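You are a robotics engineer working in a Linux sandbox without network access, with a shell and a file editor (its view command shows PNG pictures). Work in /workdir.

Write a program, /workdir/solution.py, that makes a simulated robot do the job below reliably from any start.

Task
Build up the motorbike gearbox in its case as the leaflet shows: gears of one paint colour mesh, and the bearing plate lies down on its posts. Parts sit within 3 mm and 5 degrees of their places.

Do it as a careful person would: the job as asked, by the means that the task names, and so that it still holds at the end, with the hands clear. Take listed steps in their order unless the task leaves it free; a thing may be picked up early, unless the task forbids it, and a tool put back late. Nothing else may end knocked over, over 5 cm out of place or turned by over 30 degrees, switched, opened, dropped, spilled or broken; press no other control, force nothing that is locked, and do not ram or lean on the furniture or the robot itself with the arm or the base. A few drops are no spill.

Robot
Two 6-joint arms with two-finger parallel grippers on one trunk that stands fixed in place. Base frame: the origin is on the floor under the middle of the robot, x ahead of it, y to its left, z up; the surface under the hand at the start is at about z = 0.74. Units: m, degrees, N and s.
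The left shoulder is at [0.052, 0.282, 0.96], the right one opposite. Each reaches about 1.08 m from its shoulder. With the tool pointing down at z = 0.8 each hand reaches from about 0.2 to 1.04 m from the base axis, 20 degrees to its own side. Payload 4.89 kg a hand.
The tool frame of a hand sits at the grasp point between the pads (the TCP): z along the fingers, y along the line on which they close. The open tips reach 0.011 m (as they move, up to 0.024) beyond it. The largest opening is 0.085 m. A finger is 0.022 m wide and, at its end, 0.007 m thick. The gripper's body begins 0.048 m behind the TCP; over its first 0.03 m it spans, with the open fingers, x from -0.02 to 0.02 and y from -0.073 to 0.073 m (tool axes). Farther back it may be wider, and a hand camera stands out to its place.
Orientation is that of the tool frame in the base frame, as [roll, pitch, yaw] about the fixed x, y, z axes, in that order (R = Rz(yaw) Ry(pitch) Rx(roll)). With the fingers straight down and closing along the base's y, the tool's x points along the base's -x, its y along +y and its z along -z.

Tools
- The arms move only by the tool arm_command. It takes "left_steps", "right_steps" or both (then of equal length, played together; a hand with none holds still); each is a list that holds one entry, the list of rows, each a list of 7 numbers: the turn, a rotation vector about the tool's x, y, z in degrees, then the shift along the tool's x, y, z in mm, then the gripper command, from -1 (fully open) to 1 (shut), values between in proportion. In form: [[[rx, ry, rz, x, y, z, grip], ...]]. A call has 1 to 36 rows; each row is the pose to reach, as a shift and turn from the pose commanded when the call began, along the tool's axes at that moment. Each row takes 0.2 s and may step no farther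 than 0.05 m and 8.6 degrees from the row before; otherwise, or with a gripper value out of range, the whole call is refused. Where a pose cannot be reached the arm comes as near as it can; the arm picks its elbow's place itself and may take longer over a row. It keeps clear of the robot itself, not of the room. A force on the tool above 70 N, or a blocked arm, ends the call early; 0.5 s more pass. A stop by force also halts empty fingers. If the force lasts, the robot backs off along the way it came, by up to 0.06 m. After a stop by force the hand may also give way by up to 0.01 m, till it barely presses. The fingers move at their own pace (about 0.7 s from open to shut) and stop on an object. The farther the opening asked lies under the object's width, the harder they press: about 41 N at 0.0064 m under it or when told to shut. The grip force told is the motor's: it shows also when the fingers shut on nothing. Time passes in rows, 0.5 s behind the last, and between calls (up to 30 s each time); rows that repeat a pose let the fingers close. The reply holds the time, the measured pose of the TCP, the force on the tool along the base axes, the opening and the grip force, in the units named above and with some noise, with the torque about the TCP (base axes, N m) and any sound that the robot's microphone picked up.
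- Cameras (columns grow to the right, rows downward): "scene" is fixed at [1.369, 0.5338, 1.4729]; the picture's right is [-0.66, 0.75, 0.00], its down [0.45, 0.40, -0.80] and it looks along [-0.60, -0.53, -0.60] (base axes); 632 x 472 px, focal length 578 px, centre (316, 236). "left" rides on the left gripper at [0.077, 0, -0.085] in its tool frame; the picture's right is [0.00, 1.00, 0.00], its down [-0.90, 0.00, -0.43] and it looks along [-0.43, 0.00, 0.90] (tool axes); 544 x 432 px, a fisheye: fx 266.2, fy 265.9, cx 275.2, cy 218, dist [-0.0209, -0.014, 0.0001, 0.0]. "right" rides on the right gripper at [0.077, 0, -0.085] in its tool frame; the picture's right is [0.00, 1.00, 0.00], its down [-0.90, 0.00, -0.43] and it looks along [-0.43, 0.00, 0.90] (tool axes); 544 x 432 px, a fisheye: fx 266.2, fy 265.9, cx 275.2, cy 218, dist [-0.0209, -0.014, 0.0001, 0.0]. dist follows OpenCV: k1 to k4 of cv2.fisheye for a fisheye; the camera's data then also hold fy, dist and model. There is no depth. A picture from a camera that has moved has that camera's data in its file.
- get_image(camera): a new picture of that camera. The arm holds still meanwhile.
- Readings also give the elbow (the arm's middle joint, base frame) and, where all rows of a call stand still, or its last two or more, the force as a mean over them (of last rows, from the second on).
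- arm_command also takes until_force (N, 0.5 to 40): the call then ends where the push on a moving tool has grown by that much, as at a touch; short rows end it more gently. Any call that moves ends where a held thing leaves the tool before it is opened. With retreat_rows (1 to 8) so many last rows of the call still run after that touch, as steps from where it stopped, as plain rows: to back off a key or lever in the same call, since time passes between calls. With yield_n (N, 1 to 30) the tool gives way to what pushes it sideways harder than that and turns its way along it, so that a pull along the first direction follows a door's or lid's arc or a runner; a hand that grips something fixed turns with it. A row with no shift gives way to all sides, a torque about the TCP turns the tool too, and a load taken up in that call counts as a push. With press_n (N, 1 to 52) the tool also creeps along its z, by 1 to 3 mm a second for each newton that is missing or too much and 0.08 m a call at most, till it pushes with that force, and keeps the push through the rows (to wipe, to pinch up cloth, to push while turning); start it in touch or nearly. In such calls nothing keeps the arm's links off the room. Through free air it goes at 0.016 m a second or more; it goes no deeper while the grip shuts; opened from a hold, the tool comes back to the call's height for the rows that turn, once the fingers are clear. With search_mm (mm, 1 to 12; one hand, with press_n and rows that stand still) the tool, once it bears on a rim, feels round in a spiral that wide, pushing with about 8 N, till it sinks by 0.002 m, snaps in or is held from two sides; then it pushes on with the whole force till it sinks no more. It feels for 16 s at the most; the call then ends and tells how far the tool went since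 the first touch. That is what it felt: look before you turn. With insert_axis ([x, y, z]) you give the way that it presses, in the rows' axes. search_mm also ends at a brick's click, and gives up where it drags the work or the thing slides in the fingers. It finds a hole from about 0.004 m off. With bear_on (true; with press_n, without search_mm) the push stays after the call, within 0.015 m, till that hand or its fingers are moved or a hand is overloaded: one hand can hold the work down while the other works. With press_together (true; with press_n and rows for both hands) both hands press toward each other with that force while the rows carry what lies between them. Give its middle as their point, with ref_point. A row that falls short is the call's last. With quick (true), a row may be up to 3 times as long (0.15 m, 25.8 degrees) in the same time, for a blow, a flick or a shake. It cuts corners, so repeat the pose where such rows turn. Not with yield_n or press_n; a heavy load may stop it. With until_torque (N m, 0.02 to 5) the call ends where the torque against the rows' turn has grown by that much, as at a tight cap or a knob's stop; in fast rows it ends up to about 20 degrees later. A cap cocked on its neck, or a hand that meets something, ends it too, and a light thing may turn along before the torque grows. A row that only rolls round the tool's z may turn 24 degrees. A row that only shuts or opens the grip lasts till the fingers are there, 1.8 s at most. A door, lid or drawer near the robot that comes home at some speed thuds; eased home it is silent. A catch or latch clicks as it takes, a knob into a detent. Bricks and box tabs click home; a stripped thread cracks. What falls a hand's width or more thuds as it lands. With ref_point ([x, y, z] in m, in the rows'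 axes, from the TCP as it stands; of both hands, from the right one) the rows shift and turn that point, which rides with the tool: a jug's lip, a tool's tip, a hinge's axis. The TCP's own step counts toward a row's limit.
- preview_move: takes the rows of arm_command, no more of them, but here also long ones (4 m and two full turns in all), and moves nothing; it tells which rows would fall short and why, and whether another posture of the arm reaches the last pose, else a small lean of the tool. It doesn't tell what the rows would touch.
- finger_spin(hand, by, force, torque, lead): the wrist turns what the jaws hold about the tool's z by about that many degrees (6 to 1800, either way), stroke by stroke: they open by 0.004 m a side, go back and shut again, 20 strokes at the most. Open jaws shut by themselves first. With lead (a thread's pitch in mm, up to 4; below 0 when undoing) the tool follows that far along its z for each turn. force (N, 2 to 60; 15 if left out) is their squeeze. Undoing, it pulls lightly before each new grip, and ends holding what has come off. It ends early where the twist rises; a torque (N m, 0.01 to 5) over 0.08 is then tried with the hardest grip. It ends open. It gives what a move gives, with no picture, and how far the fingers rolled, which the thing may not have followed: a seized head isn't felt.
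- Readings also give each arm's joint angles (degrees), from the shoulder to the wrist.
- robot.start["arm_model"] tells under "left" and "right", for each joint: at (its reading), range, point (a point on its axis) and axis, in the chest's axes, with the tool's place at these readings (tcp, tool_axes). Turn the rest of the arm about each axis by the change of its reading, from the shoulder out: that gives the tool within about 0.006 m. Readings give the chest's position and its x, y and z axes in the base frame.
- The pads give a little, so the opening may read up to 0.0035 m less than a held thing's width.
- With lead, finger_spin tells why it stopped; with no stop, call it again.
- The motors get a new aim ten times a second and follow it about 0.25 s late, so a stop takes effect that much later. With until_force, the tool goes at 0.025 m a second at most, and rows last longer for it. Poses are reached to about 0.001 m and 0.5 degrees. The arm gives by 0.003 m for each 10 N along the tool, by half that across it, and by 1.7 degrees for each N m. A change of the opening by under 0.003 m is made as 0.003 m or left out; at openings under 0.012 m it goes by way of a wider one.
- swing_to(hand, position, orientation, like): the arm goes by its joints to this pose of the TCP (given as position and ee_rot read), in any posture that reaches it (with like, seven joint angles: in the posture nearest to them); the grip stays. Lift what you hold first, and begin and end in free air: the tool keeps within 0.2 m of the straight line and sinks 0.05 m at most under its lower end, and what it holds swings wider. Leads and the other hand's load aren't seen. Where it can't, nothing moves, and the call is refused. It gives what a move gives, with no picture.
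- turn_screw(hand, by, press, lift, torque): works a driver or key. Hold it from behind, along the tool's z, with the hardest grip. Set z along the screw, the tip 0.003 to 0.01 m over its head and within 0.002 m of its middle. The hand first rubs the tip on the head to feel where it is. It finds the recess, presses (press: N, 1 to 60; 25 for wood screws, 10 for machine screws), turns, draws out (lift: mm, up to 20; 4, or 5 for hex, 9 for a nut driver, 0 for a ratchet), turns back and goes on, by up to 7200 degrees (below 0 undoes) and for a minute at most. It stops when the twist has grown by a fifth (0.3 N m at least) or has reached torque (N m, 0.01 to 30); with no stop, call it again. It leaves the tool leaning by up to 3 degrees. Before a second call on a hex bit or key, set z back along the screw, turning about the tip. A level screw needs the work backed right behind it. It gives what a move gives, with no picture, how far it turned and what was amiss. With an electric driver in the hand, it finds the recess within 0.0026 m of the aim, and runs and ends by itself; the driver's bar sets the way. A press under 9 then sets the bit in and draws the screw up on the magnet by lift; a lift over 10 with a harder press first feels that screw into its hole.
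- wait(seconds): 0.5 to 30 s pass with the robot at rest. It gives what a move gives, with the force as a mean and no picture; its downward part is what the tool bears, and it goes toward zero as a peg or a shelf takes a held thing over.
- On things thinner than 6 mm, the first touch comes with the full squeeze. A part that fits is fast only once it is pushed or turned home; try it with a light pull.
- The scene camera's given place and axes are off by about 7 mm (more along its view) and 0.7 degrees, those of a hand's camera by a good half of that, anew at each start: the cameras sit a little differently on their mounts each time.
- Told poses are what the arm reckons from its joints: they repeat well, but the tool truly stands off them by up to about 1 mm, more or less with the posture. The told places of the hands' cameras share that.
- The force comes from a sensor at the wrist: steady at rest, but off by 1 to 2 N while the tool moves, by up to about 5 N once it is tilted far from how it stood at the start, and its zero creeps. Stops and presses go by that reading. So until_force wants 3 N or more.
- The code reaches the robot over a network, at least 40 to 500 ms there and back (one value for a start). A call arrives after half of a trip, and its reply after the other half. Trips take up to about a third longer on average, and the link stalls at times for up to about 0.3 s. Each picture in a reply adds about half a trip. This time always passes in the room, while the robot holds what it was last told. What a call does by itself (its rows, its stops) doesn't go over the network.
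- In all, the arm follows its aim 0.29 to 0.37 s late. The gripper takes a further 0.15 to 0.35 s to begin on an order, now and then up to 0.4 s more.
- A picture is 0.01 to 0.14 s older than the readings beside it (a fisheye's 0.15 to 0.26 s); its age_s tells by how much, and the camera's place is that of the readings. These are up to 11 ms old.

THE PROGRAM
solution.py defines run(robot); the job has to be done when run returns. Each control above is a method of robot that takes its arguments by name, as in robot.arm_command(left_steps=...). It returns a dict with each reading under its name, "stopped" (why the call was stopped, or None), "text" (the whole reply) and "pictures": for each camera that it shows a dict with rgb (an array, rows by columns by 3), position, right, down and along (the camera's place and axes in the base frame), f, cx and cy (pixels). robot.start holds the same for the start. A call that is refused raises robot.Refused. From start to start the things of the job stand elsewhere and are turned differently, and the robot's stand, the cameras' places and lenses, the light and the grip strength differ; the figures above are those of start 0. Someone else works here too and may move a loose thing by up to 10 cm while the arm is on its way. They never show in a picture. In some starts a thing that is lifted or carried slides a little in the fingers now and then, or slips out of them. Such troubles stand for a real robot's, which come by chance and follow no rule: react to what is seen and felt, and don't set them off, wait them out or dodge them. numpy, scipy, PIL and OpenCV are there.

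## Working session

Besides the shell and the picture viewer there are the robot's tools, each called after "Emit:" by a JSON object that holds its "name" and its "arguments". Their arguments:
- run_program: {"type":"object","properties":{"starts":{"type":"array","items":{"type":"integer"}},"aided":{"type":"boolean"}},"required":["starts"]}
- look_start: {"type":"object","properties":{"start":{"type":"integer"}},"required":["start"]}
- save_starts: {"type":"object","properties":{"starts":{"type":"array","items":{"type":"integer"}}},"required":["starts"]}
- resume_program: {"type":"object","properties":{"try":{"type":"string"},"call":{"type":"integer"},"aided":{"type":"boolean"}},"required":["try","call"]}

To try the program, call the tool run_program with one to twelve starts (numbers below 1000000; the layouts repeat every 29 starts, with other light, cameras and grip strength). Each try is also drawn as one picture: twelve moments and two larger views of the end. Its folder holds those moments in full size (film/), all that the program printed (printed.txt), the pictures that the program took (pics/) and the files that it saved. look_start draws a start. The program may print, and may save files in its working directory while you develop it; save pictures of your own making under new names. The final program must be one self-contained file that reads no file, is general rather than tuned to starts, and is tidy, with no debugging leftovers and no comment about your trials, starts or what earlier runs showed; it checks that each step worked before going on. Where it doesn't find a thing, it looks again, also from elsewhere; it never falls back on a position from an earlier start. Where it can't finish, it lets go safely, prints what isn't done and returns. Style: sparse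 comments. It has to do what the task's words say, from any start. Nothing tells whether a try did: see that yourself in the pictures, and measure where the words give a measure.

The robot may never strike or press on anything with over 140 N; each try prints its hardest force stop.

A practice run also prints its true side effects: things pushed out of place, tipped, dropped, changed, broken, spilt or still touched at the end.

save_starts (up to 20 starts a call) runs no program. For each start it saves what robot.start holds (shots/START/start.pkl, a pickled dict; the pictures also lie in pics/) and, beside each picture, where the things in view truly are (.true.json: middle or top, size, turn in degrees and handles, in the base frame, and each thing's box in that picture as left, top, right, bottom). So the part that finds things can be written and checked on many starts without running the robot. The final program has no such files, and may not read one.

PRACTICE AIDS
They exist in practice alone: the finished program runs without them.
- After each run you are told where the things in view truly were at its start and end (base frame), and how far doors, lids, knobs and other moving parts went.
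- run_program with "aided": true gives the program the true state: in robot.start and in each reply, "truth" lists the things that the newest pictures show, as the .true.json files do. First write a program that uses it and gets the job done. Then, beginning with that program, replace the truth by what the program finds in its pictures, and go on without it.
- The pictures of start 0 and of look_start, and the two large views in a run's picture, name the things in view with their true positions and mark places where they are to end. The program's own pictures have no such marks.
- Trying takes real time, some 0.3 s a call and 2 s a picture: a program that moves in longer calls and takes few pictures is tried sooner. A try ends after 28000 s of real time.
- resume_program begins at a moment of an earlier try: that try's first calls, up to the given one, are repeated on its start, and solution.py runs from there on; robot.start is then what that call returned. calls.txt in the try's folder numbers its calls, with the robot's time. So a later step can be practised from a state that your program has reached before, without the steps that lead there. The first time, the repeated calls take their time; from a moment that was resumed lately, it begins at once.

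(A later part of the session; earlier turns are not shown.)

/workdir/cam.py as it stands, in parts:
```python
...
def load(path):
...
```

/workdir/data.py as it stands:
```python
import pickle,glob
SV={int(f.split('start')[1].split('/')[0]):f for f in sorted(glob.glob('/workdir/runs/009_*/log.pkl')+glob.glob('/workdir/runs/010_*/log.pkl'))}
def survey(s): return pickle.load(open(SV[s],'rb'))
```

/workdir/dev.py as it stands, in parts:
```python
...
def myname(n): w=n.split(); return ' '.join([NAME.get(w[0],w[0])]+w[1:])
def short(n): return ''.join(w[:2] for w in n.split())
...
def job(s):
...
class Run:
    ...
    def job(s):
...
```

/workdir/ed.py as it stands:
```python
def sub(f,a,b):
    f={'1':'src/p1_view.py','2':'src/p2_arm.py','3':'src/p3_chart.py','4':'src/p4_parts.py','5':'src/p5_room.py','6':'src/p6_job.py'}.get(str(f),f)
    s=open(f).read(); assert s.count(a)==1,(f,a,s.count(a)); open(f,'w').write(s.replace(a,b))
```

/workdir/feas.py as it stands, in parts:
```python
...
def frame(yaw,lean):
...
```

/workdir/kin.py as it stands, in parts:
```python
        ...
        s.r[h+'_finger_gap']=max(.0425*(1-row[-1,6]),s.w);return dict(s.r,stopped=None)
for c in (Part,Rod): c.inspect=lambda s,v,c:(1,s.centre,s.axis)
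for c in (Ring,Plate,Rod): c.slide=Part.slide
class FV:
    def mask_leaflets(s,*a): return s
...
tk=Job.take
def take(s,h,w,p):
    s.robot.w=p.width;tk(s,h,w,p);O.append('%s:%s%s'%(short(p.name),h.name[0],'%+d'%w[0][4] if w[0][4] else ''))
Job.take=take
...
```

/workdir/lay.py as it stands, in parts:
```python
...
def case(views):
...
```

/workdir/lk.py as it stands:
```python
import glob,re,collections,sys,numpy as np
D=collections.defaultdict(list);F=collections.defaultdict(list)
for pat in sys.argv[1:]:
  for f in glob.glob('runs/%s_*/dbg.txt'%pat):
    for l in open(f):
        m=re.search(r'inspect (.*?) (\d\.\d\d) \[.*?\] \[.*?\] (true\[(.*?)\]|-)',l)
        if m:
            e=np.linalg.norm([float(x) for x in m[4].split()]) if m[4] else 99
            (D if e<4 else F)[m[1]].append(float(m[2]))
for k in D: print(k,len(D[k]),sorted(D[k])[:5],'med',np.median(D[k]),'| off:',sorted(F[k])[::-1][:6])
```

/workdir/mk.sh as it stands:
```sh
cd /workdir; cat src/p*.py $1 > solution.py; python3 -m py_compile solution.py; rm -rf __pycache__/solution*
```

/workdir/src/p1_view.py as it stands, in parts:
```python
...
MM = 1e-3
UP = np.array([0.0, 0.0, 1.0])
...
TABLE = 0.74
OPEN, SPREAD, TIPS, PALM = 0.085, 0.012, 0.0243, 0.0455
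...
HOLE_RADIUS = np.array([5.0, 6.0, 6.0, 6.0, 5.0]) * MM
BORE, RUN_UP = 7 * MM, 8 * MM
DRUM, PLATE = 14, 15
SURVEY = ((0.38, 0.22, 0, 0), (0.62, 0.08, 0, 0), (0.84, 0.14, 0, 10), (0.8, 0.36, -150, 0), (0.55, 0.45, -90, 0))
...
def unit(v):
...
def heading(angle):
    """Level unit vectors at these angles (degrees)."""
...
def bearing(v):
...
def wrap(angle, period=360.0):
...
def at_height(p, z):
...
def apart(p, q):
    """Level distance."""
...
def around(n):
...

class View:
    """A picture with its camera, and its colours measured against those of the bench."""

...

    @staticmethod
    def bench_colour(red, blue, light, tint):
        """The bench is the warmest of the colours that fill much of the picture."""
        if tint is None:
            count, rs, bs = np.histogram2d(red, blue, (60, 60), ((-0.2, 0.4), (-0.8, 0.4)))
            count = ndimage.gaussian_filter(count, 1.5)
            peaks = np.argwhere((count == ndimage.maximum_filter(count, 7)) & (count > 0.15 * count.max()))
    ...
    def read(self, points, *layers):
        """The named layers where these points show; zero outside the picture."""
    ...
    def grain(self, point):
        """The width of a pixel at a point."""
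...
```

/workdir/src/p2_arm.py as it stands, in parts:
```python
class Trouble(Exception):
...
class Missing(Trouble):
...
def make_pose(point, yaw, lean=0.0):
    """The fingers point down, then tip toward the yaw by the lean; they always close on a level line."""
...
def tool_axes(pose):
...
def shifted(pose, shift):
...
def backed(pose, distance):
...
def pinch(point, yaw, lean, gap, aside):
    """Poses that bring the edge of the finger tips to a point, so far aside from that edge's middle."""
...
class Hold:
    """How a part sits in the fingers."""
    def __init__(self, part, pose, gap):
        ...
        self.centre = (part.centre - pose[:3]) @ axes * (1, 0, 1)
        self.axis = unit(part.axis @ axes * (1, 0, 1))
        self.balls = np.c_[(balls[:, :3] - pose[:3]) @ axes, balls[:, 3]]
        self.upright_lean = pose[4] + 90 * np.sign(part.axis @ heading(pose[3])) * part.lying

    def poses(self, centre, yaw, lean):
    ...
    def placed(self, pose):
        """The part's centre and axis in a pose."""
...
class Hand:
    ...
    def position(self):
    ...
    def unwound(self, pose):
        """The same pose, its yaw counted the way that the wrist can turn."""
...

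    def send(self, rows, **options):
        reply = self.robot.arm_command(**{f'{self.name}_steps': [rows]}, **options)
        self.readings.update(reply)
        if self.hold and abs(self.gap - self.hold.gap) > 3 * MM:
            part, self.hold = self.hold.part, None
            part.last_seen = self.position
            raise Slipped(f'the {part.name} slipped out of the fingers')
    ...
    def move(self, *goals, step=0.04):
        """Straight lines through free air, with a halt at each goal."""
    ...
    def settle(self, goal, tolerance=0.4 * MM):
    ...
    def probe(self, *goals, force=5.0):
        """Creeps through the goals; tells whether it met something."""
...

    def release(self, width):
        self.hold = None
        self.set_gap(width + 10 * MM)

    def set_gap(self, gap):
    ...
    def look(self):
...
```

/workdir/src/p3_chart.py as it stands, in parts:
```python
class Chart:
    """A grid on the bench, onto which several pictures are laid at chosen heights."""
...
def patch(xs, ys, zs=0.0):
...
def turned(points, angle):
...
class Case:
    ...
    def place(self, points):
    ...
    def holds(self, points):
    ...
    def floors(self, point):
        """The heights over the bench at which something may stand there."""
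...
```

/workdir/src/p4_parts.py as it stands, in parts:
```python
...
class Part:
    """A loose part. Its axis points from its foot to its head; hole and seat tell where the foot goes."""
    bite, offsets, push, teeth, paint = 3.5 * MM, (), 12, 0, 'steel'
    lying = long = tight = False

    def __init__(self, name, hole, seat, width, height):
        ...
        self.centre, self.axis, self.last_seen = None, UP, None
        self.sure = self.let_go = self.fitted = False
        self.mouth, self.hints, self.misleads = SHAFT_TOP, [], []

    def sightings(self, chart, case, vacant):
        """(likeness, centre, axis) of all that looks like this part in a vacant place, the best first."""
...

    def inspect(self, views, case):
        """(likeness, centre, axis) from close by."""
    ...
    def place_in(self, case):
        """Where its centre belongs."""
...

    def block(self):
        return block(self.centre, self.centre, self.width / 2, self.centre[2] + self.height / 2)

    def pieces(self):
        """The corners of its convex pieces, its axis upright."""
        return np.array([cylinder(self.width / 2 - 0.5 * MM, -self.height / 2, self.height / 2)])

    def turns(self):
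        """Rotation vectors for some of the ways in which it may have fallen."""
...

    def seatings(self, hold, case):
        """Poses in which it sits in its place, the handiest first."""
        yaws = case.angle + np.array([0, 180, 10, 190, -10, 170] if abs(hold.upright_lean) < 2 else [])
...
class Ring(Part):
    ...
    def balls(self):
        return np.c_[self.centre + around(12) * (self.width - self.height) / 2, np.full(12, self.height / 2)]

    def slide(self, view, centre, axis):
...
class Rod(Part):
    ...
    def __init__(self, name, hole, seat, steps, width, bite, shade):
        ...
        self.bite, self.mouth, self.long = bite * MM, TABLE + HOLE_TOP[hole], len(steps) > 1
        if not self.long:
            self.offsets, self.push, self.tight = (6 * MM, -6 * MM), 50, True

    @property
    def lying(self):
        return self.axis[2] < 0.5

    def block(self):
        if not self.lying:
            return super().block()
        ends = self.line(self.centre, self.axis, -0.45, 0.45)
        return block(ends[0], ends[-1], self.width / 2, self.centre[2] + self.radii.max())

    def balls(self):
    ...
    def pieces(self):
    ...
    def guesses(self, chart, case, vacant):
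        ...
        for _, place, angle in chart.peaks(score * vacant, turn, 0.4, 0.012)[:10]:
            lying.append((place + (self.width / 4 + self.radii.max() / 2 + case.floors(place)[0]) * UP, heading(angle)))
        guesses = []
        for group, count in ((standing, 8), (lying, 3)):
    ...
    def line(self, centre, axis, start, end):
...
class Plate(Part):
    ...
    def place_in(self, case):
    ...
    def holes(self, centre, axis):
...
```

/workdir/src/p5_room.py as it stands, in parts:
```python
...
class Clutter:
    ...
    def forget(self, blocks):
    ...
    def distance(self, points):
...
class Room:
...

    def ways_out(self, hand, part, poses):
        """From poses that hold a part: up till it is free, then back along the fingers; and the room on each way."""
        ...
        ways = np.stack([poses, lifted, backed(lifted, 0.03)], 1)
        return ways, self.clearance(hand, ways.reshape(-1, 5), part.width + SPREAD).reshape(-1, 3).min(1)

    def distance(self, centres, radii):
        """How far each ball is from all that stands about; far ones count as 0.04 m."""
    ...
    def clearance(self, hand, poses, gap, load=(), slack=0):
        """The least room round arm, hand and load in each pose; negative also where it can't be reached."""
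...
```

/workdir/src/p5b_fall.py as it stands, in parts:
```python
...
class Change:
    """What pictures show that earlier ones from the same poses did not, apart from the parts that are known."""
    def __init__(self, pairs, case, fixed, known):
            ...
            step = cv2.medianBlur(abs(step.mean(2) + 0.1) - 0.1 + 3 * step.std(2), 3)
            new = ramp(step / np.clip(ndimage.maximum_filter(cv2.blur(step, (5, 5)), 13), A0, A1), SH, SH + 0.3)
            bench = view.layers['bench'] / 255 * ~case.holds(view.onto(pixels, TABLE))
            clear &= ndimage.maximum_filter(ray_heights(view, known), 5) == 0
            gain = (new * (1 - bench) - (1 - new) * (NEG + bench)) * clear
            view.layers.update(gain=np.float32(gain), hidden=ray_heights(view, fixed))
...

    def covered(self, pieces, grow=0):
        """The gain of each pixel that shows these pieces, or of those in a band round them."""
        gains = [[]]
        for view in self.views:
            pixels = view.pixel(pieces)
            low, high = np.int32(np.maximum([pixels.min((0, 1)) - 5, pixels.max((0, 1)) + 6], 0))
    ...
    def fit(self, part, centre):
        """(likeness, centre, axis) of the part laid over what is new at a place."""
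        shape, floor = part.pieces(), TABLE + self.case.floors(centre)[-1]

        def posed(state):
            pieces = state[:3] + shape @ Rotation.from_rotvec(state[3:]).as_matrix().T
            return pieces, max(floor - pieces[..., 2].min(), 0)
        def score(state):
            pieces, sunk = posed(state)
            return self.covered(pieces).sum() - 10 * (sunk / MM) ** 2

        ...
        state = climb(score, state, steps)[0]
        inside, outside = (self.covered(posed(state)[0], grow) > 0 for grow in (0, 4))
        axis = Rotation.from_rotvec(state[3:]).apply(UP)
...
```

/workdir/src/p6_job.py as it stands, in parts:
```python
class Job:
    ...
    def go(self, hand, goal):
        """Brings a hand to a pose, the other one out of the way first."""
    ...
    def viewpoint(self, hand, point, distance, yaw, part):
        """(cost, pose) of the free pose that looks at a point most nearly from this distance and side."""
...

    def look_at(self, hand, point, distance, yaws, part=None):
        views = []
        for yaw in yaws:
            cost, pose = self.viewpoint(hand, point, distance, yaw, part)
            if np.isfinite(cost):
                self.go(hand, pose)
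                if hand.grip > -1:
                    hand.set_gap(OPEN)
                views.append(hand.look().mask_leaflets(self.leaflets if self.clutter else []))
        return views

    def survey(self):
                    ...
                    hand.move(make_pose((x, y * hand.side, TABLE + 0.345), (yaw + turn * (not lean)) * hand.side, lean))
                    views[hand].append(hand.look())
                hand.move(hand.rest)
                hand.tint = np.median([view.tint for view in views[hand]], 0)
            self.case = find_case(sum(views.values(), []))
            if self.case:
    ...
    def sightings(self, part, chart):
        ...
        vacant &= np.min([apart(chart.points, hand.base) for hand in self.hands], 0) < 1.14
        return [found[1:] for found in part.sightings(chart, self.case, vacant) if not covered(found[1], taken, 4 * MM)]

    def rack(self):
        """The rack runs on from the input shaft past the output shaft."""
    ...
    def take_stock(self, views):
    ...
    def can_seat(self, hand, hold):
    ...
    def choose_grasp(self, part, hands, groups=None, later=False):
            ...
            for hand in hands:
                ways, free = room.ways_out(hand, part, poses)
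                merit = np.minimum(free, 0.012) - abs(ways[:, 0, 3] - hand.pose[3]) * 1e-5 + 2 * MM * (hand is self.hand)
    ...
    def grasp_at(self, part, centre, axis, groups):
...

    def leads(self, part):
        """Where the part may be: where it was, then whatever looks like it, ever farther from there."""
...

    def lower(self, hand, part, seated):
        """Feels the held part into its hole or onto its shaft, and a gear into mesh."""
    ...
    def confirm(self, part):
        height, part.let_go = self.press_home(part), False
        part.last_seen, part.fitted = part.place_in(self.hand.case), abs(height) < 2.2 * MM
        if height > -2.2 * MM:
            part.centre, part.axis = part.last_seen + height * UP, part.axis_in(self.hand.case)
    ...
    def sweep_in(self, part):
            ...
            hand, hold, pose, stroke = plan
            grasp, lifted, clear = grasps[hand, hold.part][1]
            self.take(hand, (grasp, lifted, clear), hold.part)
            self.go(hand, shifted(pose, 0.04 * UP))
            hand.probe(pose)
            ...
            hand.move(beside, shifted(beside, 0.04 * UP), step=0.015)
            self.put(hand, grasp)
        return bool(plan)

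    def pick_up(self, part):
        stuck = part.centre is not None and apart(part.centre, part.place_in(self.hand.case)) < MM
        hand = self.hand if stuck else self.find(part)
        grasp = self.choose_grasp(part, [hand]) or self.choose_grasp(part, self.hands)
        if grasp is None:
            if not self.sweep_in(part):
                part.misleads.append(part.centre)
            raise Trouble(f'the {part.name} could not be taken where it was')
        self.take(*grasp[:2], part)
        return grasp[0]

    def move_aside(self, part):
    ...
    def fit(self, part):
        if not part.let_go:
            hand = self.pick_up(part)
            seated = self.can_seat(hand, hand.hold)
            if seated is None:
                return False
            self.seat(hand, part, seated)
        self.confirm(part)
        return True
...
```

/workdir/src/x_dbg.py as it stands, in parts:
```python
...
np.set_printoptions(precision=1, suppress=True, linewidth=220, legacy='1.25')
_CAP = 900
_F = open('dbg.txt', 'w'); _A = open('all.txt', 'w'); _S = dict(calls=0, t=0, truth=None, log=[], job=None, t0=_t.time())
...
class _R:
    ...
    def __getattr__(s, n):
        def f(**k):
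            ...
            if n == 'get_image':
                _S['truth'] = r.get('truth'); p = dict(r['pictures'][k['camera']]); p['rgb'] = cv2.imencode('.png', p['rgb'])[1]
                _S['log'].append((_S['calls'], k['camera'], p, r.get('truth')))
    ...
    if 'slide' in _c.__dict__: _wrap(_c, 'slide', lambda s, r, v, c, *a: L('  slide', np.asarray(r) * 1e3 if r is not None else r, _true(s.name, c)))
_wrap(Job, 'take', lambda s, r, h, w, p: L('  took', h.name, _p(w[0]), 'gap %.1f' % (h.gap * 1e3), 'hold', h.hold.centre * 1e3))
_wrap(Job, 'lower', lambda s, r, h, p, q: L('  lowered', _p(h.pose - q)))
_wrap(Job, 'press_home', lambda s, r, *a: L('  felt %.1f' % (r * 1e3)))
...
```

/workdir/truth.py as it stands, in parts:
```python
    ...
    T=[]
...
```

```bash
cd /workdir; cp -r src src_ctx5; cat > e1.py <<'E'
from ed import sub
F='src/p5b_fall.py'
sub(1,'''class View:
''','''def frame(axis):
    """Three directions as rows: the last is the axis, the middle one is level."""
    side = heading(bearing(axis) + 90)
    return np.array([np.cross(side, axis), side, axis])


class View:
''')
sub(2,'''        self.axis = unit(part.axis @ axes * (1, 0, 1))
''','''        self.axis = unit(part.axis @ axes * (1, part.askew, 1))
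''')
sub(2,'''        self.upright_lean = pose[4] + 90 * np.sign(part.axis @ heading(pose[3])) * part.lying
''','''        tilt = part.tilt(pose[3])
        self.upright_lean = pose[4] + tilt
        self.resting_lean = pose[4] + (wrap(tilt - 90, 180) if part.lying else tilt)

    def hang(self, lean):
        """How far the part reaches below its centre."""
        return (self.balls[:, 3] - (self.balls[:, :3] - self.centre) @ tool_axes(make_pose(UP, 0, lean))[2]).max()
''')
sub(2,'''        if self.hold and abs(self.gap - self.hold.gap) > 3 * MM:
            part, self.hold = self.hold.part, None
''','''        if self.hold and self.has_lost(reply['stopped'] or ''):
            part, self.hold = self.hold.part, None
''')
sub(2,'''    def send(self, rows, **options):
''','''    def has_lost(self, stopped):
        """A part that was taken askew may turn in the fingers and still be held."""
        turned_over = abs(self.gap - self.hold.gap) > 3 * MM and not self.hold.part.askew
        return turned_over or self.gap < 4 * MM or 'left the tool' in stopped

    def send(self, rows, **options):
''')
sub(2,'''    def release(self, width):
        self.hold = None
        self.set_gap(width + 10 * MM)
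''','''    def release(self, width):
        self.hold = None
        self.set_gap(max(width, self.gap) + 10 * MM)
''')
sub(4,'''    bite, offsets, push, teeth, paint = 3.5 * MM, (), 12, 0, 'steel'
''','''    bite, offsets, push, teeth, paint, least_likeness = 3.5 * MM, (), 12, 0, 'steel', 0.5
''')
sub(4,'''        self.sure = self.let_go = self.fitted = False
''','''        self.sure = self.askew = self.let_go = self.stuck = self.fitted = False
''')
sub(4,'''    def block(self):
        return block(self.centre, self.centre, self.width / 2, self.centre[2] + self.height / 2)
''','''    def tilt(self, yaw):
        """How far it is tipped toward a yaw."""
        return np.degrees(np.arctan2(self.axis @ heading(yaw), self.axis[2]))

    def rested(self, centre, axis):
        """Its centre and axis once it has come to rest on the bench."""
        return at_height(centre, TABLE + self.height / 2), UP

    def top(self):
        return self.balls()[:, 2:].sum(1).max()

    def block(self):
        return block(self.centre, self.centre, self.width / 2, self.top())
''')
sub(4,'''    def seatings(self, hold, case):
        """Poses in which it sits''','''    def snatches(self, floor):
        """For taking it however it has fallen: (its width between the pads, poses, how awkward each is)."""
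        corners = self.pieces().reshape(-1, 3) @ frame(self.axis)
        length = np.ptp(corners @ self.axis) if self.long else 0.025
        lean, offset, depth = patch(np.arange(-45, 46, 15), np.linspace(-0.2, 0.2, 5), (3 * MM, 10 * MM)).T
        for yaw in bearing(self.axis) + np.arange(0, 360, 15):
            points = self.centre + np.outer(offset * length, self.axis if self.long else heading(yaw))
            points[:, 2] = np.maximum(points[:, 2] - depth, TABLE + floor + 2 * MM)
            width, crosswise = np.ptp(corners @ heading(yaw + 90)), abs(self.axis @ heading(yaw + 90))
            if width < OPEN - SPREAD:
                yield (width, pinch(points, yaw, lean, width, 9 * MM * np.clip(lean / 20, -1, 1)),
                       abs(lean) / 45 + 5 * abs(offset) + 3 * crosswise + (depth < 5 * MM))

    def seatings(self, hold, case):
        """Poses in which it sits''')
sub(4,'''        return np.c_[self.centre + around(12) * (self.width - self.height) / 2, np.full(12, self.height / 2)]
''','''        rim = around(12) @ frame(self.axis) * (self.width - self.height) / 2
        return np.c_[self.centre + rim, np.full(12, self.height / 2)]
''')
sub(4,'''        if not self.long:
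            self.offsets, self.push, self.tight = (6 * MM, -6 * MM), 50, True

    @property
    def lying(self):
        return self.axis[2] < 0.5

    def block(self):
        if not self.lying:
            return super().block()
        ends = self.line(self.centre, self.axis, -0.45, 0.45)
        return block(ends[0], ends[-1], self.width / 2, self.centre[2] + self.radii.max())
''','''        self.least_likeness = 0.33 if self.long else 0.46
        if not self.long:
            self.offsets, self.push, self.tight = (6 * MM, -6 * MM), 50, True

    @property
    def lying(self):
        return self.axis[2] < UPRIGHT

    def rested(self, centre, axis):
        if axis[2] > UPRIGHT:
            return super().rested(centre, axis)
        return at_height(centre, TABLE + self.width / 4 + self.radii.max() / 2), heading(bearing(axis))

    def block(self):
        ends = self.line(self.centre, self.axis, -0.45, 0.45)
        return block(ends[0], ends[-1], self.width / 2, self.top())
''')
sub(4,'''            lying.append((place + (self.width / 4 + self.radii.max() / 2 + case.floors(place)[0]) * UP, heading(angle)))
''','''            centre, axis = self.rested(place, heading(angle))
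            lying.append((centre + case.floors(place)[0] * UP, axis))
''')
sub(1,'''BORE, RUN_UP = 7 * MM, 8 * MM
''','''BORE, RUN_UP, UPRIGHT = 7 * MM, 8 * MM, 0.97
''')
sub(4,'''    def block(self):
        ends = self.holes(self.centre, self.axis)
        return block(ends[0], ends[-1], 0.022, ends[0, 2])

    def balls(self):
        grid = patch(np.linspace(-0.091, 0.091, 16), (-0.015, 0, 0.015))
        return np.c_[self.centre + turned(grid, bearing(self.axis)), np.full(len(grid), self.height / 2)]
''','''    def tilt(self, yaw):
        return wrap(super().tilt(yaw) - 90, 180)

    def rested(self, centre, axis):
        return at_height(centre, TABLE + self.height / 2), heading(bearing(axis))

    def block(self):
        ends = self.holes(self.centre, self.axis)
        return block(ends[0], ends[-1], 0.022, self.top())

    def balls(self):
        grid = patch(0, (-0.015, 0, 0.015), np.linspace(-0.091, 0.091, 16)) @ frame(self.axis)
        return np.c_[self.centre + grid, np.full(len(grid), self.height / 2)]
''')
sub(5,'''    def ways_out(self, hand, part, poses):''','''    def ways_out(self, hand, part, poses, gap):''')
sub(5,'''ways.reshape(-1, 5), part.width + SPREAD)''','''ways.reshape(-1, 5), gap)''')
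sub(F,'''13), A0, A1), SH, SH + 0.3)''','''13), 0.5, 1.4), 0.15, 0.45)''')
sub(F,'''(NEG + bench)''','''(1 + bench)''')
sub(F,'''    def covered(self, pieces, grow=0):
        """The gain of each pixel that shows these pieces, or of those in a band round them."""
        gains = [[]]
        for view in self.views:
''','''    @staticmethod
    def gains(views, pieces, grow=0):
        """The gain of each pixel that shows these pieces, or of those in a band round them."""
        gains = [[]]
        for view in views:
''')
sub(F,'''        shape, floor = part.pieces(), TABLE + self.case.floors(centre)[-1]
''','''        shape, floor = part.pieces(), TABLE + self.case.floors(centre)[-1]
        views = [view for view in self.views if view.read(centre + around(8) * 0.01, 'gain').any()]
        views = sorted(views, key=lambda view: view.grain(centre))[:8]
''')
sub(F,'''self.covered(pieces).sum()''','''self.gains(views, pieces).sum()''')
sub(F,'''self.covered(posed(state)[0], grow)''','''self.gains(views, posed(state)[0], grow)''')
sub(6,'''                    views[hand].append(hand.look())
                hand.move(hand.rest)
''','''                    views[hand].append(hand.look())
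                    self.round.append((hand, hand.pose, views[hand][-1]))
                hand.move(hand.rest)
''')
sub(6,'''    def look_at(self, hand, point, distance, yaws, part=None):
        views = []
        for yaw in yaws:
            cost, pose = self.viewpoint(hand, point, distance, yaw, part)
            if np.isfinite(cost):
                self.go(hand, pose)
                if hand.grip > -1:
                    hand.set_gap(OPEN)
                views.append(hand.look().mask_leaflets(self.leaflets if self.clutter else []))
        return views
''','''    def look_from(self, hand, pose):
        self.go(hand, pose)
        if hand.grip > -1:
            hand.set_gap(OPEN)
        return hand.look().mask_leaflets(self.leaflets if self.clutter else [])

    def look_at(self, hand, point, distance, yaws, part=None):
        found = [self.viewpoint(hand, point, distance, yaw, part) for yaw in yaws]
        return [self.look_from(hand, pose) for cost, pose in found if np.isfinite(cost)]
''')
sub(6,'''        return [found[1:] for found in part.sightings''','''        if part.sure:
            vacant &= self.clutter.distance(chart.points.reshape(-1, 3)).reshape(vacant.shape) > 0
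        return [found[1:] for found in part.sightings''')
s=open('src/p6_job.py').read()
a=s.index('    def leads(self, part):');b=s.index('    def lower(self')
s=s[:a]+'''    def search(self, part, spots):
        for spot in spots:
            spot, hand = at_height(spot, TABLE), self.nearest_hand(spot)
            views = self.look_at(hand, spot, 0.17, hand.swing(spot) + np.array([-120, 0, 120]))
            for centre, axis in self.sightings(part, Chart(views, spot - 0.2, spot + 0.2, 1.5 * MM))[:3] if views else ():
                yield centre, axis, False

    def compare(self, part):
        """Takes the first round of pictures again, and seeks the part in what is new in them."""
        pairs = [(self.look_from(hand, pose), earlier)
                 for hand, pose, earlier in sorted(self.round, key=lambda stop: stop[0] is not self.hand)
                 if self.room().clearance(hand, pose[None], OPEN, (), 1)[0] > 0.01]
        known = [other.block() for other in self.parts if other.centre is not None]
        change = Change(pairs, self.case, self.fixed + self.rack(), known)
        blobs = change.blobs(part.width)[:5]
        for blob in blobs:
            for centre, axis in self.sightings(part, Chart(change.views, blob - 0.2, blob + 0.2, 2 * MM))[:2]:
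                if apart(centre, blob) < abs(part.pieces()).max():
                    yield centre, axis, False
        for likeness, centre, axis in sorted((change.fit(part, blob) for blob in blobs[:3]), key=lambda fit: -fit[0]):
            if likeness > 0.35:
                yield centre, axis, True

    def leads(self, part):
        """(centre, axis, whether askew) where the part may be: where it was, then ever farther from there."""
        if part.centre is not None:
            part.last_seen, part.centre = part.centre, None
            if not part.askew:
                yield part.last_seen, part.axis, False
        start = self.case.middle if part.last_seen is None else part.last_seen
        hints = [hint for hint in part.hints if not covered(hint, self.room().blocks, 0)]
        yield from self.search(part, [start] + hints)
        yield from self.compare(part)
        spots = self.case.middle + patch(np.arange(-1.5, 2) * 0.2, np.arange(-2, 3) * 0.21)
        yield from self.search(part, sorted(spots, key=lambda spot: apart(spot, start)))

    def inspect(self, part, doubts):
        """Measures the part from close by, with the hand that is to take it; tells whether it is there."""
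        grasp = self.choose_grasp(part, self.hands)
        hand = grasp[0] if grasp else self.nearest_hand(part.centre)
        swing = hand.swing(part.centre)
        yaw = grasp[1][0, 3] if grasp else swing
        turns = np.arange(isinstance(part, Rod) + doubts, -1, -1) * np.copysign(80, swing - yaw)
        views = self.look_at(hand, part.centre, 0.1 if part.long else 0.07, yaw + turns, part)
        likeness, part.centre, part.axis = part.inspect(views)
        return likeness > part.least_likeness

    def find(self, part):
        doubted, expected = list(part.misleads), part.centre
        for centre, axis, askew in self.leads(part):
            doubts = sum(apart(centre, place) < 0.01 for place in doubted)
            part.centre, part.axis, part.askew = centre, axis, askew
            if doubts < 8 if askew else doubts < 2 and self.inspect(part, doubts):
                break
            doubted.append(centre)
            part.centre = None
        else:
            raise Missing(f'the {part.name} was not found')
        for other in self.parts:
            if other is not part and not (askew or other.fitted or other.centre is None) and covered(other.centre, [part.block()], 0):
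                other.centre, other.last_seen, other.sure = None, expected, False
        part.hints, part.sure = [], True
        self.clutter.forget([part.block()] * (not askew) + self.rack())

    def take(self, hand, way, part, opening):
        grasp, lifted, clear = way
        self.go(hand, clear)
        hand.set_gap(opening)
        hand.probe(lifted, grasp)
        pose = hand.pose
        part.misleads.append(part.centre)
        if np.linalg.norm(pose[:3] - grasp[:3]) > (7 if part.askew else 2.5) * MM:
            hand.move(backed(pose, 0.02))
            raise Trouble(f'the fingers met something on their way to the {part.name}')
        hand.set_gap(0)
        out = [shifted(stage, pose[:3] - grasp[:3]) for stage in (lifted, clear)]
        if hand.gap > 6 * MM if part.askew else -2.5 * MM < hand.gap - part.width < 1.2 * MM:
            hand.hold, part.last_seen, part.centre = Hold(part, pose, hand.gap), part.centre, None
            if not (part.askew and hand.probe(out[0], force=12)):
                part.misleads.pop()
                return hand.move(*out, step=0.015)
        hand.release(opening - 10 * MM)
        hand.move(*out)
        raise Trouble(f'the fingers did not get the {part.name}')

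    def retrieve(self, part):
        """Takes a part however it has fallen, and a little differently at each try."""
        room, options, random = self.room(part), [], np.random.default_rng(len(part.misleads))
        snatches = part.snatches(self.case.floors(part.centre)[-1])
        for (width, poses, awkward), hand, spread in itertools.product(snatches, self.hands, (SPREAD, SPREAD / 2)):
            ways, free = room.ways_out(hand, part, poses, width + spread)
            merit = (np.minimum(free, 3 * MM) + spread / 3) / MM - awkward + 0.3 * len(part.misleads) * random.random()
            merit[free < -2.5 * MM] = -np.inf
            options.append((merit.max(), hand, ways[merit.argmax()], width + spread))
        merit, hand, way, opening = max(options, key=lambda option: option[0])
        if np.isinf(merit):
            raise Missing(f'the {part.name} lies where the fingers cannot get at it')
        self.take(hand, way, part, opening)

    def put(self, hand, pose):
        """Lowers the held part to this pose and lets go, if it gets there."""
        hold, part = hand.hold, hand.hold.part
        self.go(hand, shifted(pose, 0.03 * UP))
        hand.settle(shifted(pose, 0.03 * UP), 0.7 * MM)
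        hand.probe(shifted(pose, -4 * MM * UP), force=3.5)
        if hand.position[2] - pose[2] > 9 * MM and not part.askew:
            return False
        part.centre, part.axis = part.rested(*hold.placed(pose)) if part.askew else hold.placed(pose)
        part.askew = False
        hand.release(part.width + 6 * MM)
        hand.move(backed(hand.pose, part.height - part.bite + 0.02), step=0.015)
        return True

    def handy_at(self, part, centre, axis, groups):
        """Whether the part could be taken well anywhere close to this place."""
        grasps = (self.grasp_at(part, centre + shift, axis, groups) for shift in around(4) * 8 * MM)
        return all(grasp and (grasp[2] or not (axis[2] or part.long)) for grasp in grasps)

    def set_down(self, hand):
        """Stands the held part on a free spot, or lays it there, so that it can be taken better."""
        hold, room = hand.hold, self.room()
        part, spots = hold.part, self.case.middle + patch(np.arange(-0.24, 0.25, 0.03), np.arange(-0.36, 0.37, 0.03))
        spots = spots[(room.distance(spots + 5 * MM * UP, part.width / 2) > 0.03) & ~self.case.holds(spots)]
        spots = sorted(spots, key=lambda s: apart(s, hand.position) + apart(s, self.case.middle) + apart(s, hand.base))
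        ways = [(hold.upright_lean, 1), (hold.resting_lean, 4)][::-1 if part.long else 1]
        for lean, groups in [(np.clip(hold.resting_lean, -45, 45), 4), (hold.pose[4], 12)] if part.askew else ways:
            for spot in spots[:40]:
                poses = hand.unwound(hold.poses(spot + hold.hang(lean) * UP, np.arange(0, 360, 15), lean))
                free = np.min([room.clearance(hand, stage, part.width + SPREAD, hold.balls)
                               for stage in (poses, shifted(poses, 0.03 * UP), backed(poses, 0.04))], 0)
                for pose in sorted(poses[free > 6 * MM], key=lambda p: abs(p[3] - hand.pose[3]))[:12:3]:
                    if self.handy_at(part, *part.rested(*hold.placed(pose)), groups):
                        if self.put(hand, pose):
                            return
                        break
        raise Trouble(f'there is no free spot for the {part.name}')

'''+s[b:]
open('src/p6_job.py','w').write(s)
sub(6,'room.ways_out(hand, part, poses)','room.ways_out(hand, part, poses, part.width + SPREAD)')
sub(6,'''            grasp, lifted, clear = grasps[hand, hold.part][1]
            self.take(hand, (grasp, lifted, clear), hold.part)
''','''            way = grasps[hand, hold.part][1]
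            self.take(hand, way, hold.part, hold.part.width + SPREAD)
''')
sub(6,'''            self.put(hand, grasp)
''','''            self.put(hand, way[0])
''')
sub(6,'''        stuck = part.centre is not None and apart(part.centre, part.place_in(self.hand.case)) < MM
        hand = self.hand if stuck else self.find(part)
        grasp = self.choose_grasp(part, [hand]) or self.choose_grasp(part, self.hands)
''','''        if not part.stuck:
            self.find(part)
        part.stuck = False
        if part.askew:
            return self.retrieve(part)
        grasp = self.choose_grasp(part, [self.hand]) or self.choose_grasp(part, self.hands)
''')
sub(6,'''        self.take(*grasp[:2], part)
        return grasp[0]
''','''        return self.take(*grasp[:2], part, part.width + SPREAD)
''')
sub(6,'''        self.take(*grasp[:2], part)
        return False
''','''        self.take(*grasp[:2], part, part.width + SPREAD)
        return False
''')
sub(6,'''        self.find(part)
        if self.choose_grasp(part, self.hands, 12, later=True):
            return True
''','''        self.find(part)
        if part.askew:
            self.retrieve(part)
            return False
        if self.choose_grasp(part, self.hands, 12, later=True):
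            return True
''')
sub(6,'''            hand = self.pick_up(part)
            seated = self.can_seat(hand, hand.hold)
            if seated is None:
                return False
            self.seat(hand, part, seated)
''','''            self.pick_up(part)
            seated = None if part.askew else self.can_seat(self.hand, self.hand.hold)
            if seated is None:
                return False
            self.seat(self.hand, part, seated)
''')
sub(6,'''        part.last_seen, part.fitted = part.place_in(self.hand.case), abs(height) < 2.2 * MM
''','''        part.last_seen, part.fitted, part.stuck = part.place_in(self.hand.case), abs(height) < 2.2 * MM, height > 2.2 * MM
''')
s=open('src/p4_parts.py').read().replace('def inspect(self, views, case):','def inspect(self, views):');open('src/p4_parts.py','w').write(s)
sub('src/x_dbg.py',"lambda s, r, h, w, p: L('  took'","lambda s, r, h, w, p, o: L('  took'")
sub('src/x_dbg.py',"_wrap(Job, 'lower'","_wrap(Change, 'fit', lambda s, r, p, c: L('  fit', p.name, '%.2f' % r[0], r[1] * 1e3, r[2].round(2).tolist(), _true(p.name, r[1])))\n_wrap(Job, 'lower'")
sub('src/x_dbg.py',"_S['truth'] = r.get('truth');","_S['truth'] = (r.get('truth') or []) + [t for t in _S['truth'] or [] if t['name'] not in [u['name'] for u in r.get('truth') or []]];")
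sub('kin.py',"lambda s,v,c:(1,s.centre,s.axis)","lambda s,v:(1,s.centre,s.axis)")
sub('kin.py',"def take(s,h,w,p):\n    s.robot.w=p.width;tk(s,h,w,p)","def take(s,h,w,p,o):\n    s.robot.w=p.width;tk(s,h,w,p,o)")
E
python3 e1.py; sh mk.sh; (timeout 550 python3 kin.py 10 23 25 0 > v/k0.txt 2>&1 & timeout 550 python3 kin.py 21 16 4 > v/k1.txt 2>&1; wait); cat v/k0.txt v/k1.txt | cut -c1-700 | uniq -c
```

```text
      1 10 331 9s <sweep reouge 58@110 yaw20 lean45> insh:r insh:r oush:r reouge:r+35 reinge:r-15 blouge:r+5 sedr:r bepl:r
      1 23 308 7s insh:l oush:l yeinge:r+25 thco:r+5 cado:l+10 sedr:r bepl:l
      1 25 309 6s insh:l oush:l yeinge:r+15 reouge:l+35 thco:l+15 sedr:l+5 bepl:l
      1 0 306 7s insh:l oush:l whouge:r+10 reinge:r-10 blinge:l+5 sedr:l bepl:l
      1 too many tries with the case dowel
      2 Trying again: the case dowel could not be taken where it was.
      1 Traceback (most recent call last):
      1   File "/workdir/kin.py", line 47, in <module>
      1     try: j.persist(f,p)
      1          ~~~~~~~~~^^^^^
      1   File "/workdir/src/p6_job.py", line 441, in persist
      1     if step(part):
      1        ~~~~^^^^^^
      1   File "/workdir/src/p6_job.py", line 427, in fit
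      1     self.pick_up(part)
      1     ~~~~~~~~~~~~^^^^^^
      1   File "/workdir/src/p6_job.py", line 398, in pick_up
      1     self.find(part)
      1     ~~~~~~~~~^^^^^^
      1   File "/workdir/src/p6_job.py", line 206, in find
      1     for centre, axis, askew in self.leads(part):
      1                                ~~~~~~~~~~^^^^^^
      1   File "/workdir/src/p6_job.py", line 189, in leads
      1     yield from self.compare(part)
      1   File "/workdir/src/p6_job.py", line 171, in compare
      1     blobs = change.blobs(part.width)[:5]
      1             ~~~~~~~~~~~~^^^^^^^^^^^^
      1   File "/workdir/src/p5b_fall.py", line 41, in blobs
      1     _, gain, hidden = chart.stack(height, 'gain', 'hidden')
      1                       ~~~~~~~~~~~^^^^^^^^^^^^^^^^^^^^^^^^^^
      1   File "/workdir/src/p3_chart.py", line 14, in stack
      1     seen[:, 1:] *= seen[:, :1]
      1     ~~~~^^^^^^^
      1 IndexError: too many indices for array: array is 1-dimensional, but 2 were indexed
```

```bash
cd /workdir
grep -n "dowel\|stock" runs/026_start50/dbg.txt | head -8 | cut -c1-200; cat > t12.py <<'E'
from dev import *
r=Run('026_start50');j,V=r.job();j.take_stock(V)
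print(j.case.middle,j.case.angle,j.leaflets)
T=truth(21)
for p in j.parts:
    t=min([t for t in T if myname(t['name'])==p.name],key=lambda t:np.linalg.norm(t['centre']-p.centre),default=None)
    print(short(p.name),p.centre,p.axis.round(1),t and ((t['centre']-p.centre)*1e3).round())
pickle.dump(j,open('v/j21.pkl','wb'))
E
python3 t12.py
```

```text
1:48 100s stock; missing: [] [ 792.5 -152.5  740. ] 87.8
5:66 173s inspect case dowel 0.00 [1058.4  -27.8  745. ] [0.93, 0.36, 0.0] true[-8.4 -2.2  8. ] tilt 0 yaw -4.0
6:80 211s inspect case dowel 0.85 [907.5 118.4 753. ] [0.0, 0.0, 1.0] true[-0.5 -1.4 -0. ] tilt 0 yaw -62.0
76:369 819s inspect case dowel 0.79 [1049.4  -31.5  753. ] [0.0, 0.0, 1.0] true[ 0.6  1.5 -0. ] tilt 0 yaw -4.0
77:369 819s !! Trying again: the case dowel could not be taken where it was.
78:381 860s inspect case dowel 0.79 [1049.5  -31.5  753. ] [0.0, 0.0, 1.0] true[ 0.5  1.5 -0. ] tilt 0 yaw -4.0
79:381 860s !! Trying again: the case dowel could not be taken where it was.
80:422 973s inspect case dowel 0.03 [778.1 -36.8 759. ] [0.0, 0.0, 1.0] true[128.9 153.8  -6. ] tilt 0 yaw -62.0
[ 0.793 -0.153  0.74 ] 87.84303371588595 [array([ 0.593, -0.122, -3.49 ]), array([ 0.58 , -0.73 , -2.196]), array([   0.839,    0.581, -182.107])]
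insh [0.746 0.018 0.795] [0. 0. 1.] [ 0. -1. -0.]
oush [0.801 0.013 0.795] [0. 0. 1.] [ 0. -0. -0.]
whouge [ 0.732 -0.39   0.746] [0. 0. 1.] [-1.  1. -0.]
whinge [ 0.912 -0.277  0.746] [0. 0. 1.] [-0. -0. -0.]
yeouge [ 0.59  -0.447  0.746] [0. 0. 1.] [ 1.  1. -0.]
yeinge [ 0.925 -0.421  0.746] [0. 0. 1.] [-1.  1. -0.]
reouge [ 1.012 -0.33   0.746] [0. 0. 1.] [-0.  0. -0.]
reinge [ 0.635 -0.177  0.746] [0. 0. 1.] [-1. -1. -0.]
blinge [ 0.682 -0.252  0.746] [0. 0. 1.] [-1. -1. -0.]
blouge [ 0.878 -0.345  0.746] [0. 0. 1.] [-0. -1. -0.]
thco [ 0.712 -0.098  0.745] [0. 0. 1.] [-0. -0. -0.]
thco [ 0.767 -0.318  0.745] [0. 0. 1.] [-1. -1. -0.]
cado [0.908 0.118 0.753] [0. 0. 1.] [-1. -1. -0.]
cado [ 1.058 -0.028  0.745] [1.  0.2 0. ] [-8. -3.  8.]
sedr [ 0.932 -0.155  0.789] [0. 0. 1.] [-0. -0. -0.]
bepl [0.782 0.206 0.745] [-1.  0. -0.] [-0. -2. -0.]
```

View /workdir/shots/21/pics/000_scene.png

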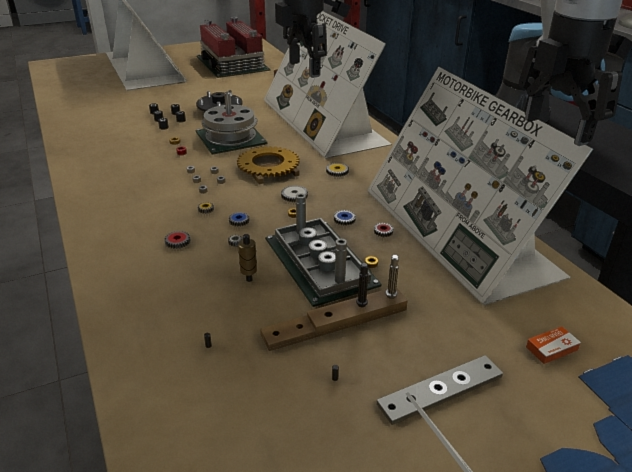

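```bash
cd /workdir; cat > t13.py <<'E'
from dev import *
j=pickle.load(open('v/j21.pkl','rb'));p=j.parts[13];p.centre=np.array([1.05,-.03,.753]);p.axis=UP;j.rack_block=j.rack();j.clutter.forget(j.room().blocks)
ys=np.arange(-.16,.13,.02);print('     ',*['%4d'%(y*100) for y in ys.round(3)])
for x in np.arange(.96,1.09,.02):
    G=[j.grasp_at(p,np.array([x,y,.753]),UP,None) for y in ys]
    print('%.2f '%x,*['%s%+03d'%(g[0].name[0],g[1][0,4]) if g else '   .' for g in G])
rods=[j.parts[k] for k in (0,1,DRUM)]
G={(h,r):j.choose_grasp(r,[h]) for r in rods for h in j.hands}
for k in range(3):
    pl=j.plan_sweep(p,[(h,Hold(r,g[1][0],0)) for (h,r),g in G.items() if g]);print(pl and (pl[0].name,pl[1].part.name,pl[2],pl[3]))
    p.centre=p.centre+pl[3]-RUN_UP*unit(pl[3]);print(p.centre,j.choose_grasp(p,j.hands,12,True) is not None)
E
python3 t13.py
```

```text
       -16  -14  -12  -10   -8   -6   -4   -2    0    2    4    6    8   10   12
0.96     .    . r+37 r+20 r+20 r+20 l+30 l+30    .    . l+30 l+15 l+10 l+10 l+10
0.98  r+45    .    . r+25 r+25 r+30 r+30 l+30 l+30 l+35 l+20 l+20 l+15 l+15 l+15
1.00  r+25 r+30 r+25 r+30 r+35 l+45 l+40 l+35 l+30 l+25 l+25 l+25 l+20 l+20 l+15
1.02  r+30    .    .    .    . l+47 l-50 l+40 l+35 l+30 l+30 l+30 l+25 l+25 l+20
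1.04     .    .    .    .    .    .    . l+47 l+40 l+40 l+35 l+35 l+30 l+30 l+30
1.06     .    .    .    .    .    .    .    .    . l+45 l+45 l+40 l+35 l+35 l+35
1.08     .    .    .    .    .    .    .    .    .    .    .    .    . l+42 l+40
('left', 'output shaft', array([  1.027,   0.013,   0.804, -40.   ,  45.   ]), array([-0.082, -0.098,  0.   ]))
[ 0.973 -0.122  0.753] False
('left', 'input shaft', array([  0.929,  -0.099,   0.804, -50.   ,  50.   ]), array([0.044, 0.037, 0.   ]))
[ 1.011 -0.09   0.753] False
('left', 'input shaft', array([  0.996,  -0.043,   0.804, -50.   ,  50.   ]), array([-0.044, -0.037,  0.   ]))
[ 0.973 -0.122  0.753] False
```

```bash
cd /workdir; cat > t13.py <<'E'
from dev import *
j=pickle.load(open('v/j21.pkl','rb'));part=p=j.parts[13];p.centre=np.array([1.05,-.03,.753]);p.axis=UP;j.rack_block=j.rack();j.clutter.forget(j.room().blocks)
rods=[j.parts[k] for k in (0,1,DRUM)]
G={(h,r):j.choose_grasp(r,[h]) for r in rods for h in j.hands}
holds=[(h,Hold(r,g[1][0],0)) for (h,r),g in G.items() if g];print([(h.name,o.part.name,o.pose[3:]) for h,o in holds])
room=j.room(p);radius=.005
for a in range(30,190,15):
    push=heading(a)*.08;o=[]
    yaw, stroke = wrap(bearing(push) + 90, 180), push + RUN_UP * unit(push)
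    foot = at_height(part.centre - unit(push) * (radius + 5.5 * MM + RUN_UP) + 4 * MM * heading(yaw), TABLE + 6 * MM)
    for (hand, hold), tilt in itertools.product(holds[:2], (60,55, 50, 45, 40,35,30,25)):
        centre = backed(make_pose(foot, yaw, tilt), hold.part.height / 2)[:3]
        pose = hand.unwound(hold.poses(centre, yaw, hold.upright_lean + tilt))
        path = np.linspace(pose, shifted(pose, stroke), 8)
        free = room.clearance(hand, np.r_[path, shifted(path, 0.04 * UP)], hold.part.width, hold.balls).min();o.append('%4d'%(free*1e3) if free>-.5 else '   .')
    print(a,*o)
print('open-hand drag')
for yaw in range(-90,91,15):
    o=[]
    for hand in j.hands:
      for lean in range(20,56,5):
        pose=hand.unwound(pinch(at_height(p.centre,TABLE+.002)+heading(yaw+90)*.032*hand.side,yaw,lean,OPEN,.007))
        free=room.clearance(hand,np.array([pose,backed(pose,.04)]),OPEN).min();o.append('%4d'%(free*1e3) if free>-.5 else '   .')
    print('%4d'%yaw,*o)
E
python3 t13.py
```

```text
[('left', 'input shaft', array([-0., 10.])), ('right', 'input shaft', array([0., 0.])), ('left', 'output shaft', array([0., 5.])), ('right', 'output shaft', array([0., 0.])), ('left', 'selector drum', array([-20.,  40.])), ('right', 'selector drum', array([0., 5.]))]
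30    .    .    .    .    .    .    .    .    .    .    .    .    .    .    .    .
45    .    .    .    .    .    .    .    .    .    .    .    .    .    .    .    .
60  -52  -31  -11    2    4    0    .    .    .    .    .    .    .    .    .    .
75  -47  -42  -39  -35  -15  -17    .    .    .    .    .    .    .    .    .    .
90    .  -54  -55    .    .    .    .    .  -85  -85  -85    .    .    .    .    .
105    .    .    .    .    .    .    .    .  -60  -59  -36  -36  -45  -70    .    .
120    .    .    .    .    .    .    .    .  -50  -53  -30  -19  -26  -44    .    .
135    .    .    .    .    .    .    .    .  -62  -51  -45  -46  -57    .    .    .
150    .    .    .    .    .    .    .    .  -80  -80  -78    .    .    .    .    .
165    .    .    .    .    .    .    .    .    .    .    .    .    .    .    .    .
180    .    .    .    .    .    .    .    .    .    .    .    .    .    .    .    .
open-hand drag
 -90    .    .    .    .    .    .    .    .    .    .    .    .    .    .    .    .
 -75    .    .    .    .    .    .    .    .    .    .    .    .    .    .    .    .
 -60    .    .    .    .    .    .    .    .    .    .    .    .    .    .    .    .
 -45    .    .    .    .    .    .    .    .    .    .    .    .    .    .    .    .
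 -30    .    .    .    .    .    .    .    .    .    .    .    .    .    .    .    .
 -15    .    .    .    .    .    .    .    .    .    .    .    .    .    .    .    .
   0    .    .    .    .    .    .    .    .    .    .    .    .    .    .  -85  -85
  15    .    .    .    .    .    .    .    .    .    .    .    .    .    .  -85  -85
  30    .    .    .    .    .    .    .    .    .    .    .    .    .    .    .    .
  45    .    .    .    .    .    .    .    .    .    .    .    .    .    .    .    .
  60    .    .    .    .    .    .    .    .    .    .    .    .    .    .    .    .
  75    .    .    .    .    .    .    .    .    .    .    .    .    .    .    .    .
  90    .    .    .    .    .    .    .    .    .    .    .    .    .    .    .    .
```

```bash
cd /workdir; cat > e2.py <<'E'
from ed import sub
sub(6,'''    def handy_at(self, part, centre, axis, groups):
        """Whether the part could be taken well anywhere close to this place."""
        grasps = (self.grasp_at(part, centre + shift, axis, groups) for shift in around(4) * 8 * MM)
        return all(grasp and (grasp[2] or not (axis[2] or part.long)) for grasp in grasps)

''','')
sub(6,'''    def grasp_at(self, part, centre, axis, groups):
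        """The grasp that a part would have in its turn, if it were there."""
        known, part.centre, part.axis = (part.centre, part.axis), centre, axis
        grasp = self.choose_grasp(part, self.hands, groups, later=True)
        part.centre, part.axis = known
        return grasp
''','''    def handy_at(self, part, centre, axis, groups, to_fit):
        """Whether the part could be taken in its turn, or even fitted at once, from anywhere close to a place."""
        known, part.axis, handy = (part.centre, part.axis), axis, True
        for part.centre in centre + around(4) * 8 * MM:
            grasp = handy and self.choose_grasp(part, self.hands, groups, later=True)
            handy = grasp and (grasp[2] or not to_fit)
        part.centre, part.axis = known
        return handy
''')
sub(6,'''                    if self.handy_at(part, *part.rested(*hold.placed(pose)), groups):
''','''                    centre, axis = part.rested(*hold.placed(pose))
                    if self.handy_at(part, centre, axis, groups, axis[2] or part.long):
''')
sub(6,'self.grasp_at(part, part.centre + 0.8 * push, part.axis, 12)','self.handy_at(part, part.centre + push, part.axis, 12, False)')
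sub(6,'(0.05, 0.07, 0.09, 0.12, 0.15)','np.arange(0.045, 0.16, 0.015)')
sub(6,'''        taken = [other.block() for other in others if other.sure or other.paint != part.paint or not self.clutter]
''','''        alike = [other for other in others if other.paint == part.paint and other.name != part.name]
        taken = [other.block() for other in others if other.sure or other not in alike or not self.clutter]
''')
sub(6,'''        if part.centre is None or self.choose_grasp(part, self.hands, 12, later=True):
''','''        if part.centre is not None and self.choose_grasp(part, self.hands, 12, later=True):
''')
sub(6,'''        for step in (self.move_aside, self.fit):
''','''        for step in (self.move_aside, self.move_aside, self.fit):
''')
sub(6,'''            if rise() > 7 * MM:
''','''            if rise() > 4 * MM:
''')
E
python3 e2.py; grep -h "lowered" runs/026_*/dbg.txt | awk '{printf "%s ", $0 "\n"}' | sed 's/.*\[//;s/\]//' | awk '{printf "%s ",$3}'; echo;  sh mk.sh; (timeout 550 python3 kin.py 5 11 18 28 3 7 > v/k0.txt 2>&1 & (timeout 250 python3 kin.py 21 4 8 10; timeout 250 python3 kin.py 16) > v/k1.txt 2>&1; wait); cat v/k0.txt v/k1.txt | grep -v "^  " | cut -c1-400 | uniq -c
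```

```text
0. 0.1 -0.4 -0.5 2.7 0.3 0. 6.6 -0.4 -0. 0.1 -0.2 0. -4.4 3.1 0.1 0.1 0.3 0. -0.3 -0.2 0.5 0.2 0.3 0.4 1.3 -0.3 0. -4. -4.2 0.1 0.1 0.2 -1.2 0.1 0.5 0.5 0.1 0.3 0.2 -0.2 -0.4 0. -3.1 -3. 0. 0.4 -0.3 0. -1.3 0.1 0.5 0.4 0.2 -0.1 -0.3 -0.1 -0.2 -0.3 -3.3 -3.4 0. 0.6 0.5 0.2 -1. -0.3 0.3 0.6 0.2 0.1 -0.4 -0. -0.1 -0.5 -3.6 -4.5 1.8 -0.1 0.1 -0.1 -0.7 0.1 0.3 0.3 -0.1 -0.2 -0.4 2. -0.5 0.1 0.1 0. 2.3 -0.5 0.5  
      1 5 354 14s <sweep reouge 53@-130 yaw-39 lean45> sedr:l insh:l oush:l yeinge:l+15 reouge:r+30 blouge:r+35 thco:l+15 cado:l-5 sedr:l bepl:l
      1 11 351 11s <sweep thco 67@130 yaw40 lean45> sedr:r insh:r oush:l whinge:r+30 yeouge:r-15 yeinge:r+30 reouge:r+30 thco:l-50 sedr:r bepl:l
      1 18 361 12s <sweep reouge 53@140 yaw50 lean45> insh:r insh:r oush:r yeinge:l+20 reouge:r+30 blouge:r+5 thco:r+5 cado:r-55 sedr:r bepl:l
      1 28 320 8s insh:l oush:l whinge:r+10 thco:l+35 cado:r+5 sedr:r sedr:l-55 bepl:l
      1 3 331 9s insh:l oush:l whinge:r+15 yeinge:r+5 blinge:r+30 thco:l+30 cado:r+10 sedr:r bepl:l
      1 7 331 9s insh:l oush:l whouge:r+35 reouge:r+35 blouge:r-10 thco:l-15 cado:r+10 sedr:l+5 bepl:l
      1 21 352 15s <sweep cado 98@-130 yaw-39 lean45> insh:l-10 insh:r oush:r yeouge:r-15 reouge:r+25 cado:r+25 sedr:r+5 bepl:l bepl:r
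      1 4 286 4s insh:r oush:r sedr:l sedr:l-55 bepl:r
      1 8 285 4s insh:l oush:l sedr:r sedr:r-55 bepl:r
      1 10 331 10s <sweep reouge 52@119 yaw29 lean45> insh:r insh:r oush:r reouge:r+30 reinge:r-15 blouge:r+5 sedr:r bepl:r
      2 Trying again: the thrust collar could not be taken where it was.
      1 Traceback (most recent call last):
      1 IndexError: too many indices for array: array is 1-dimensional, but 2 were indexed
```

```bash
cd /workdir; sed -i 's/^_CAP = 900/_CAP = 1100/' src/x_dbg.py; sh mk.sh src/x_dbg.py
```

```text
(no output)
```

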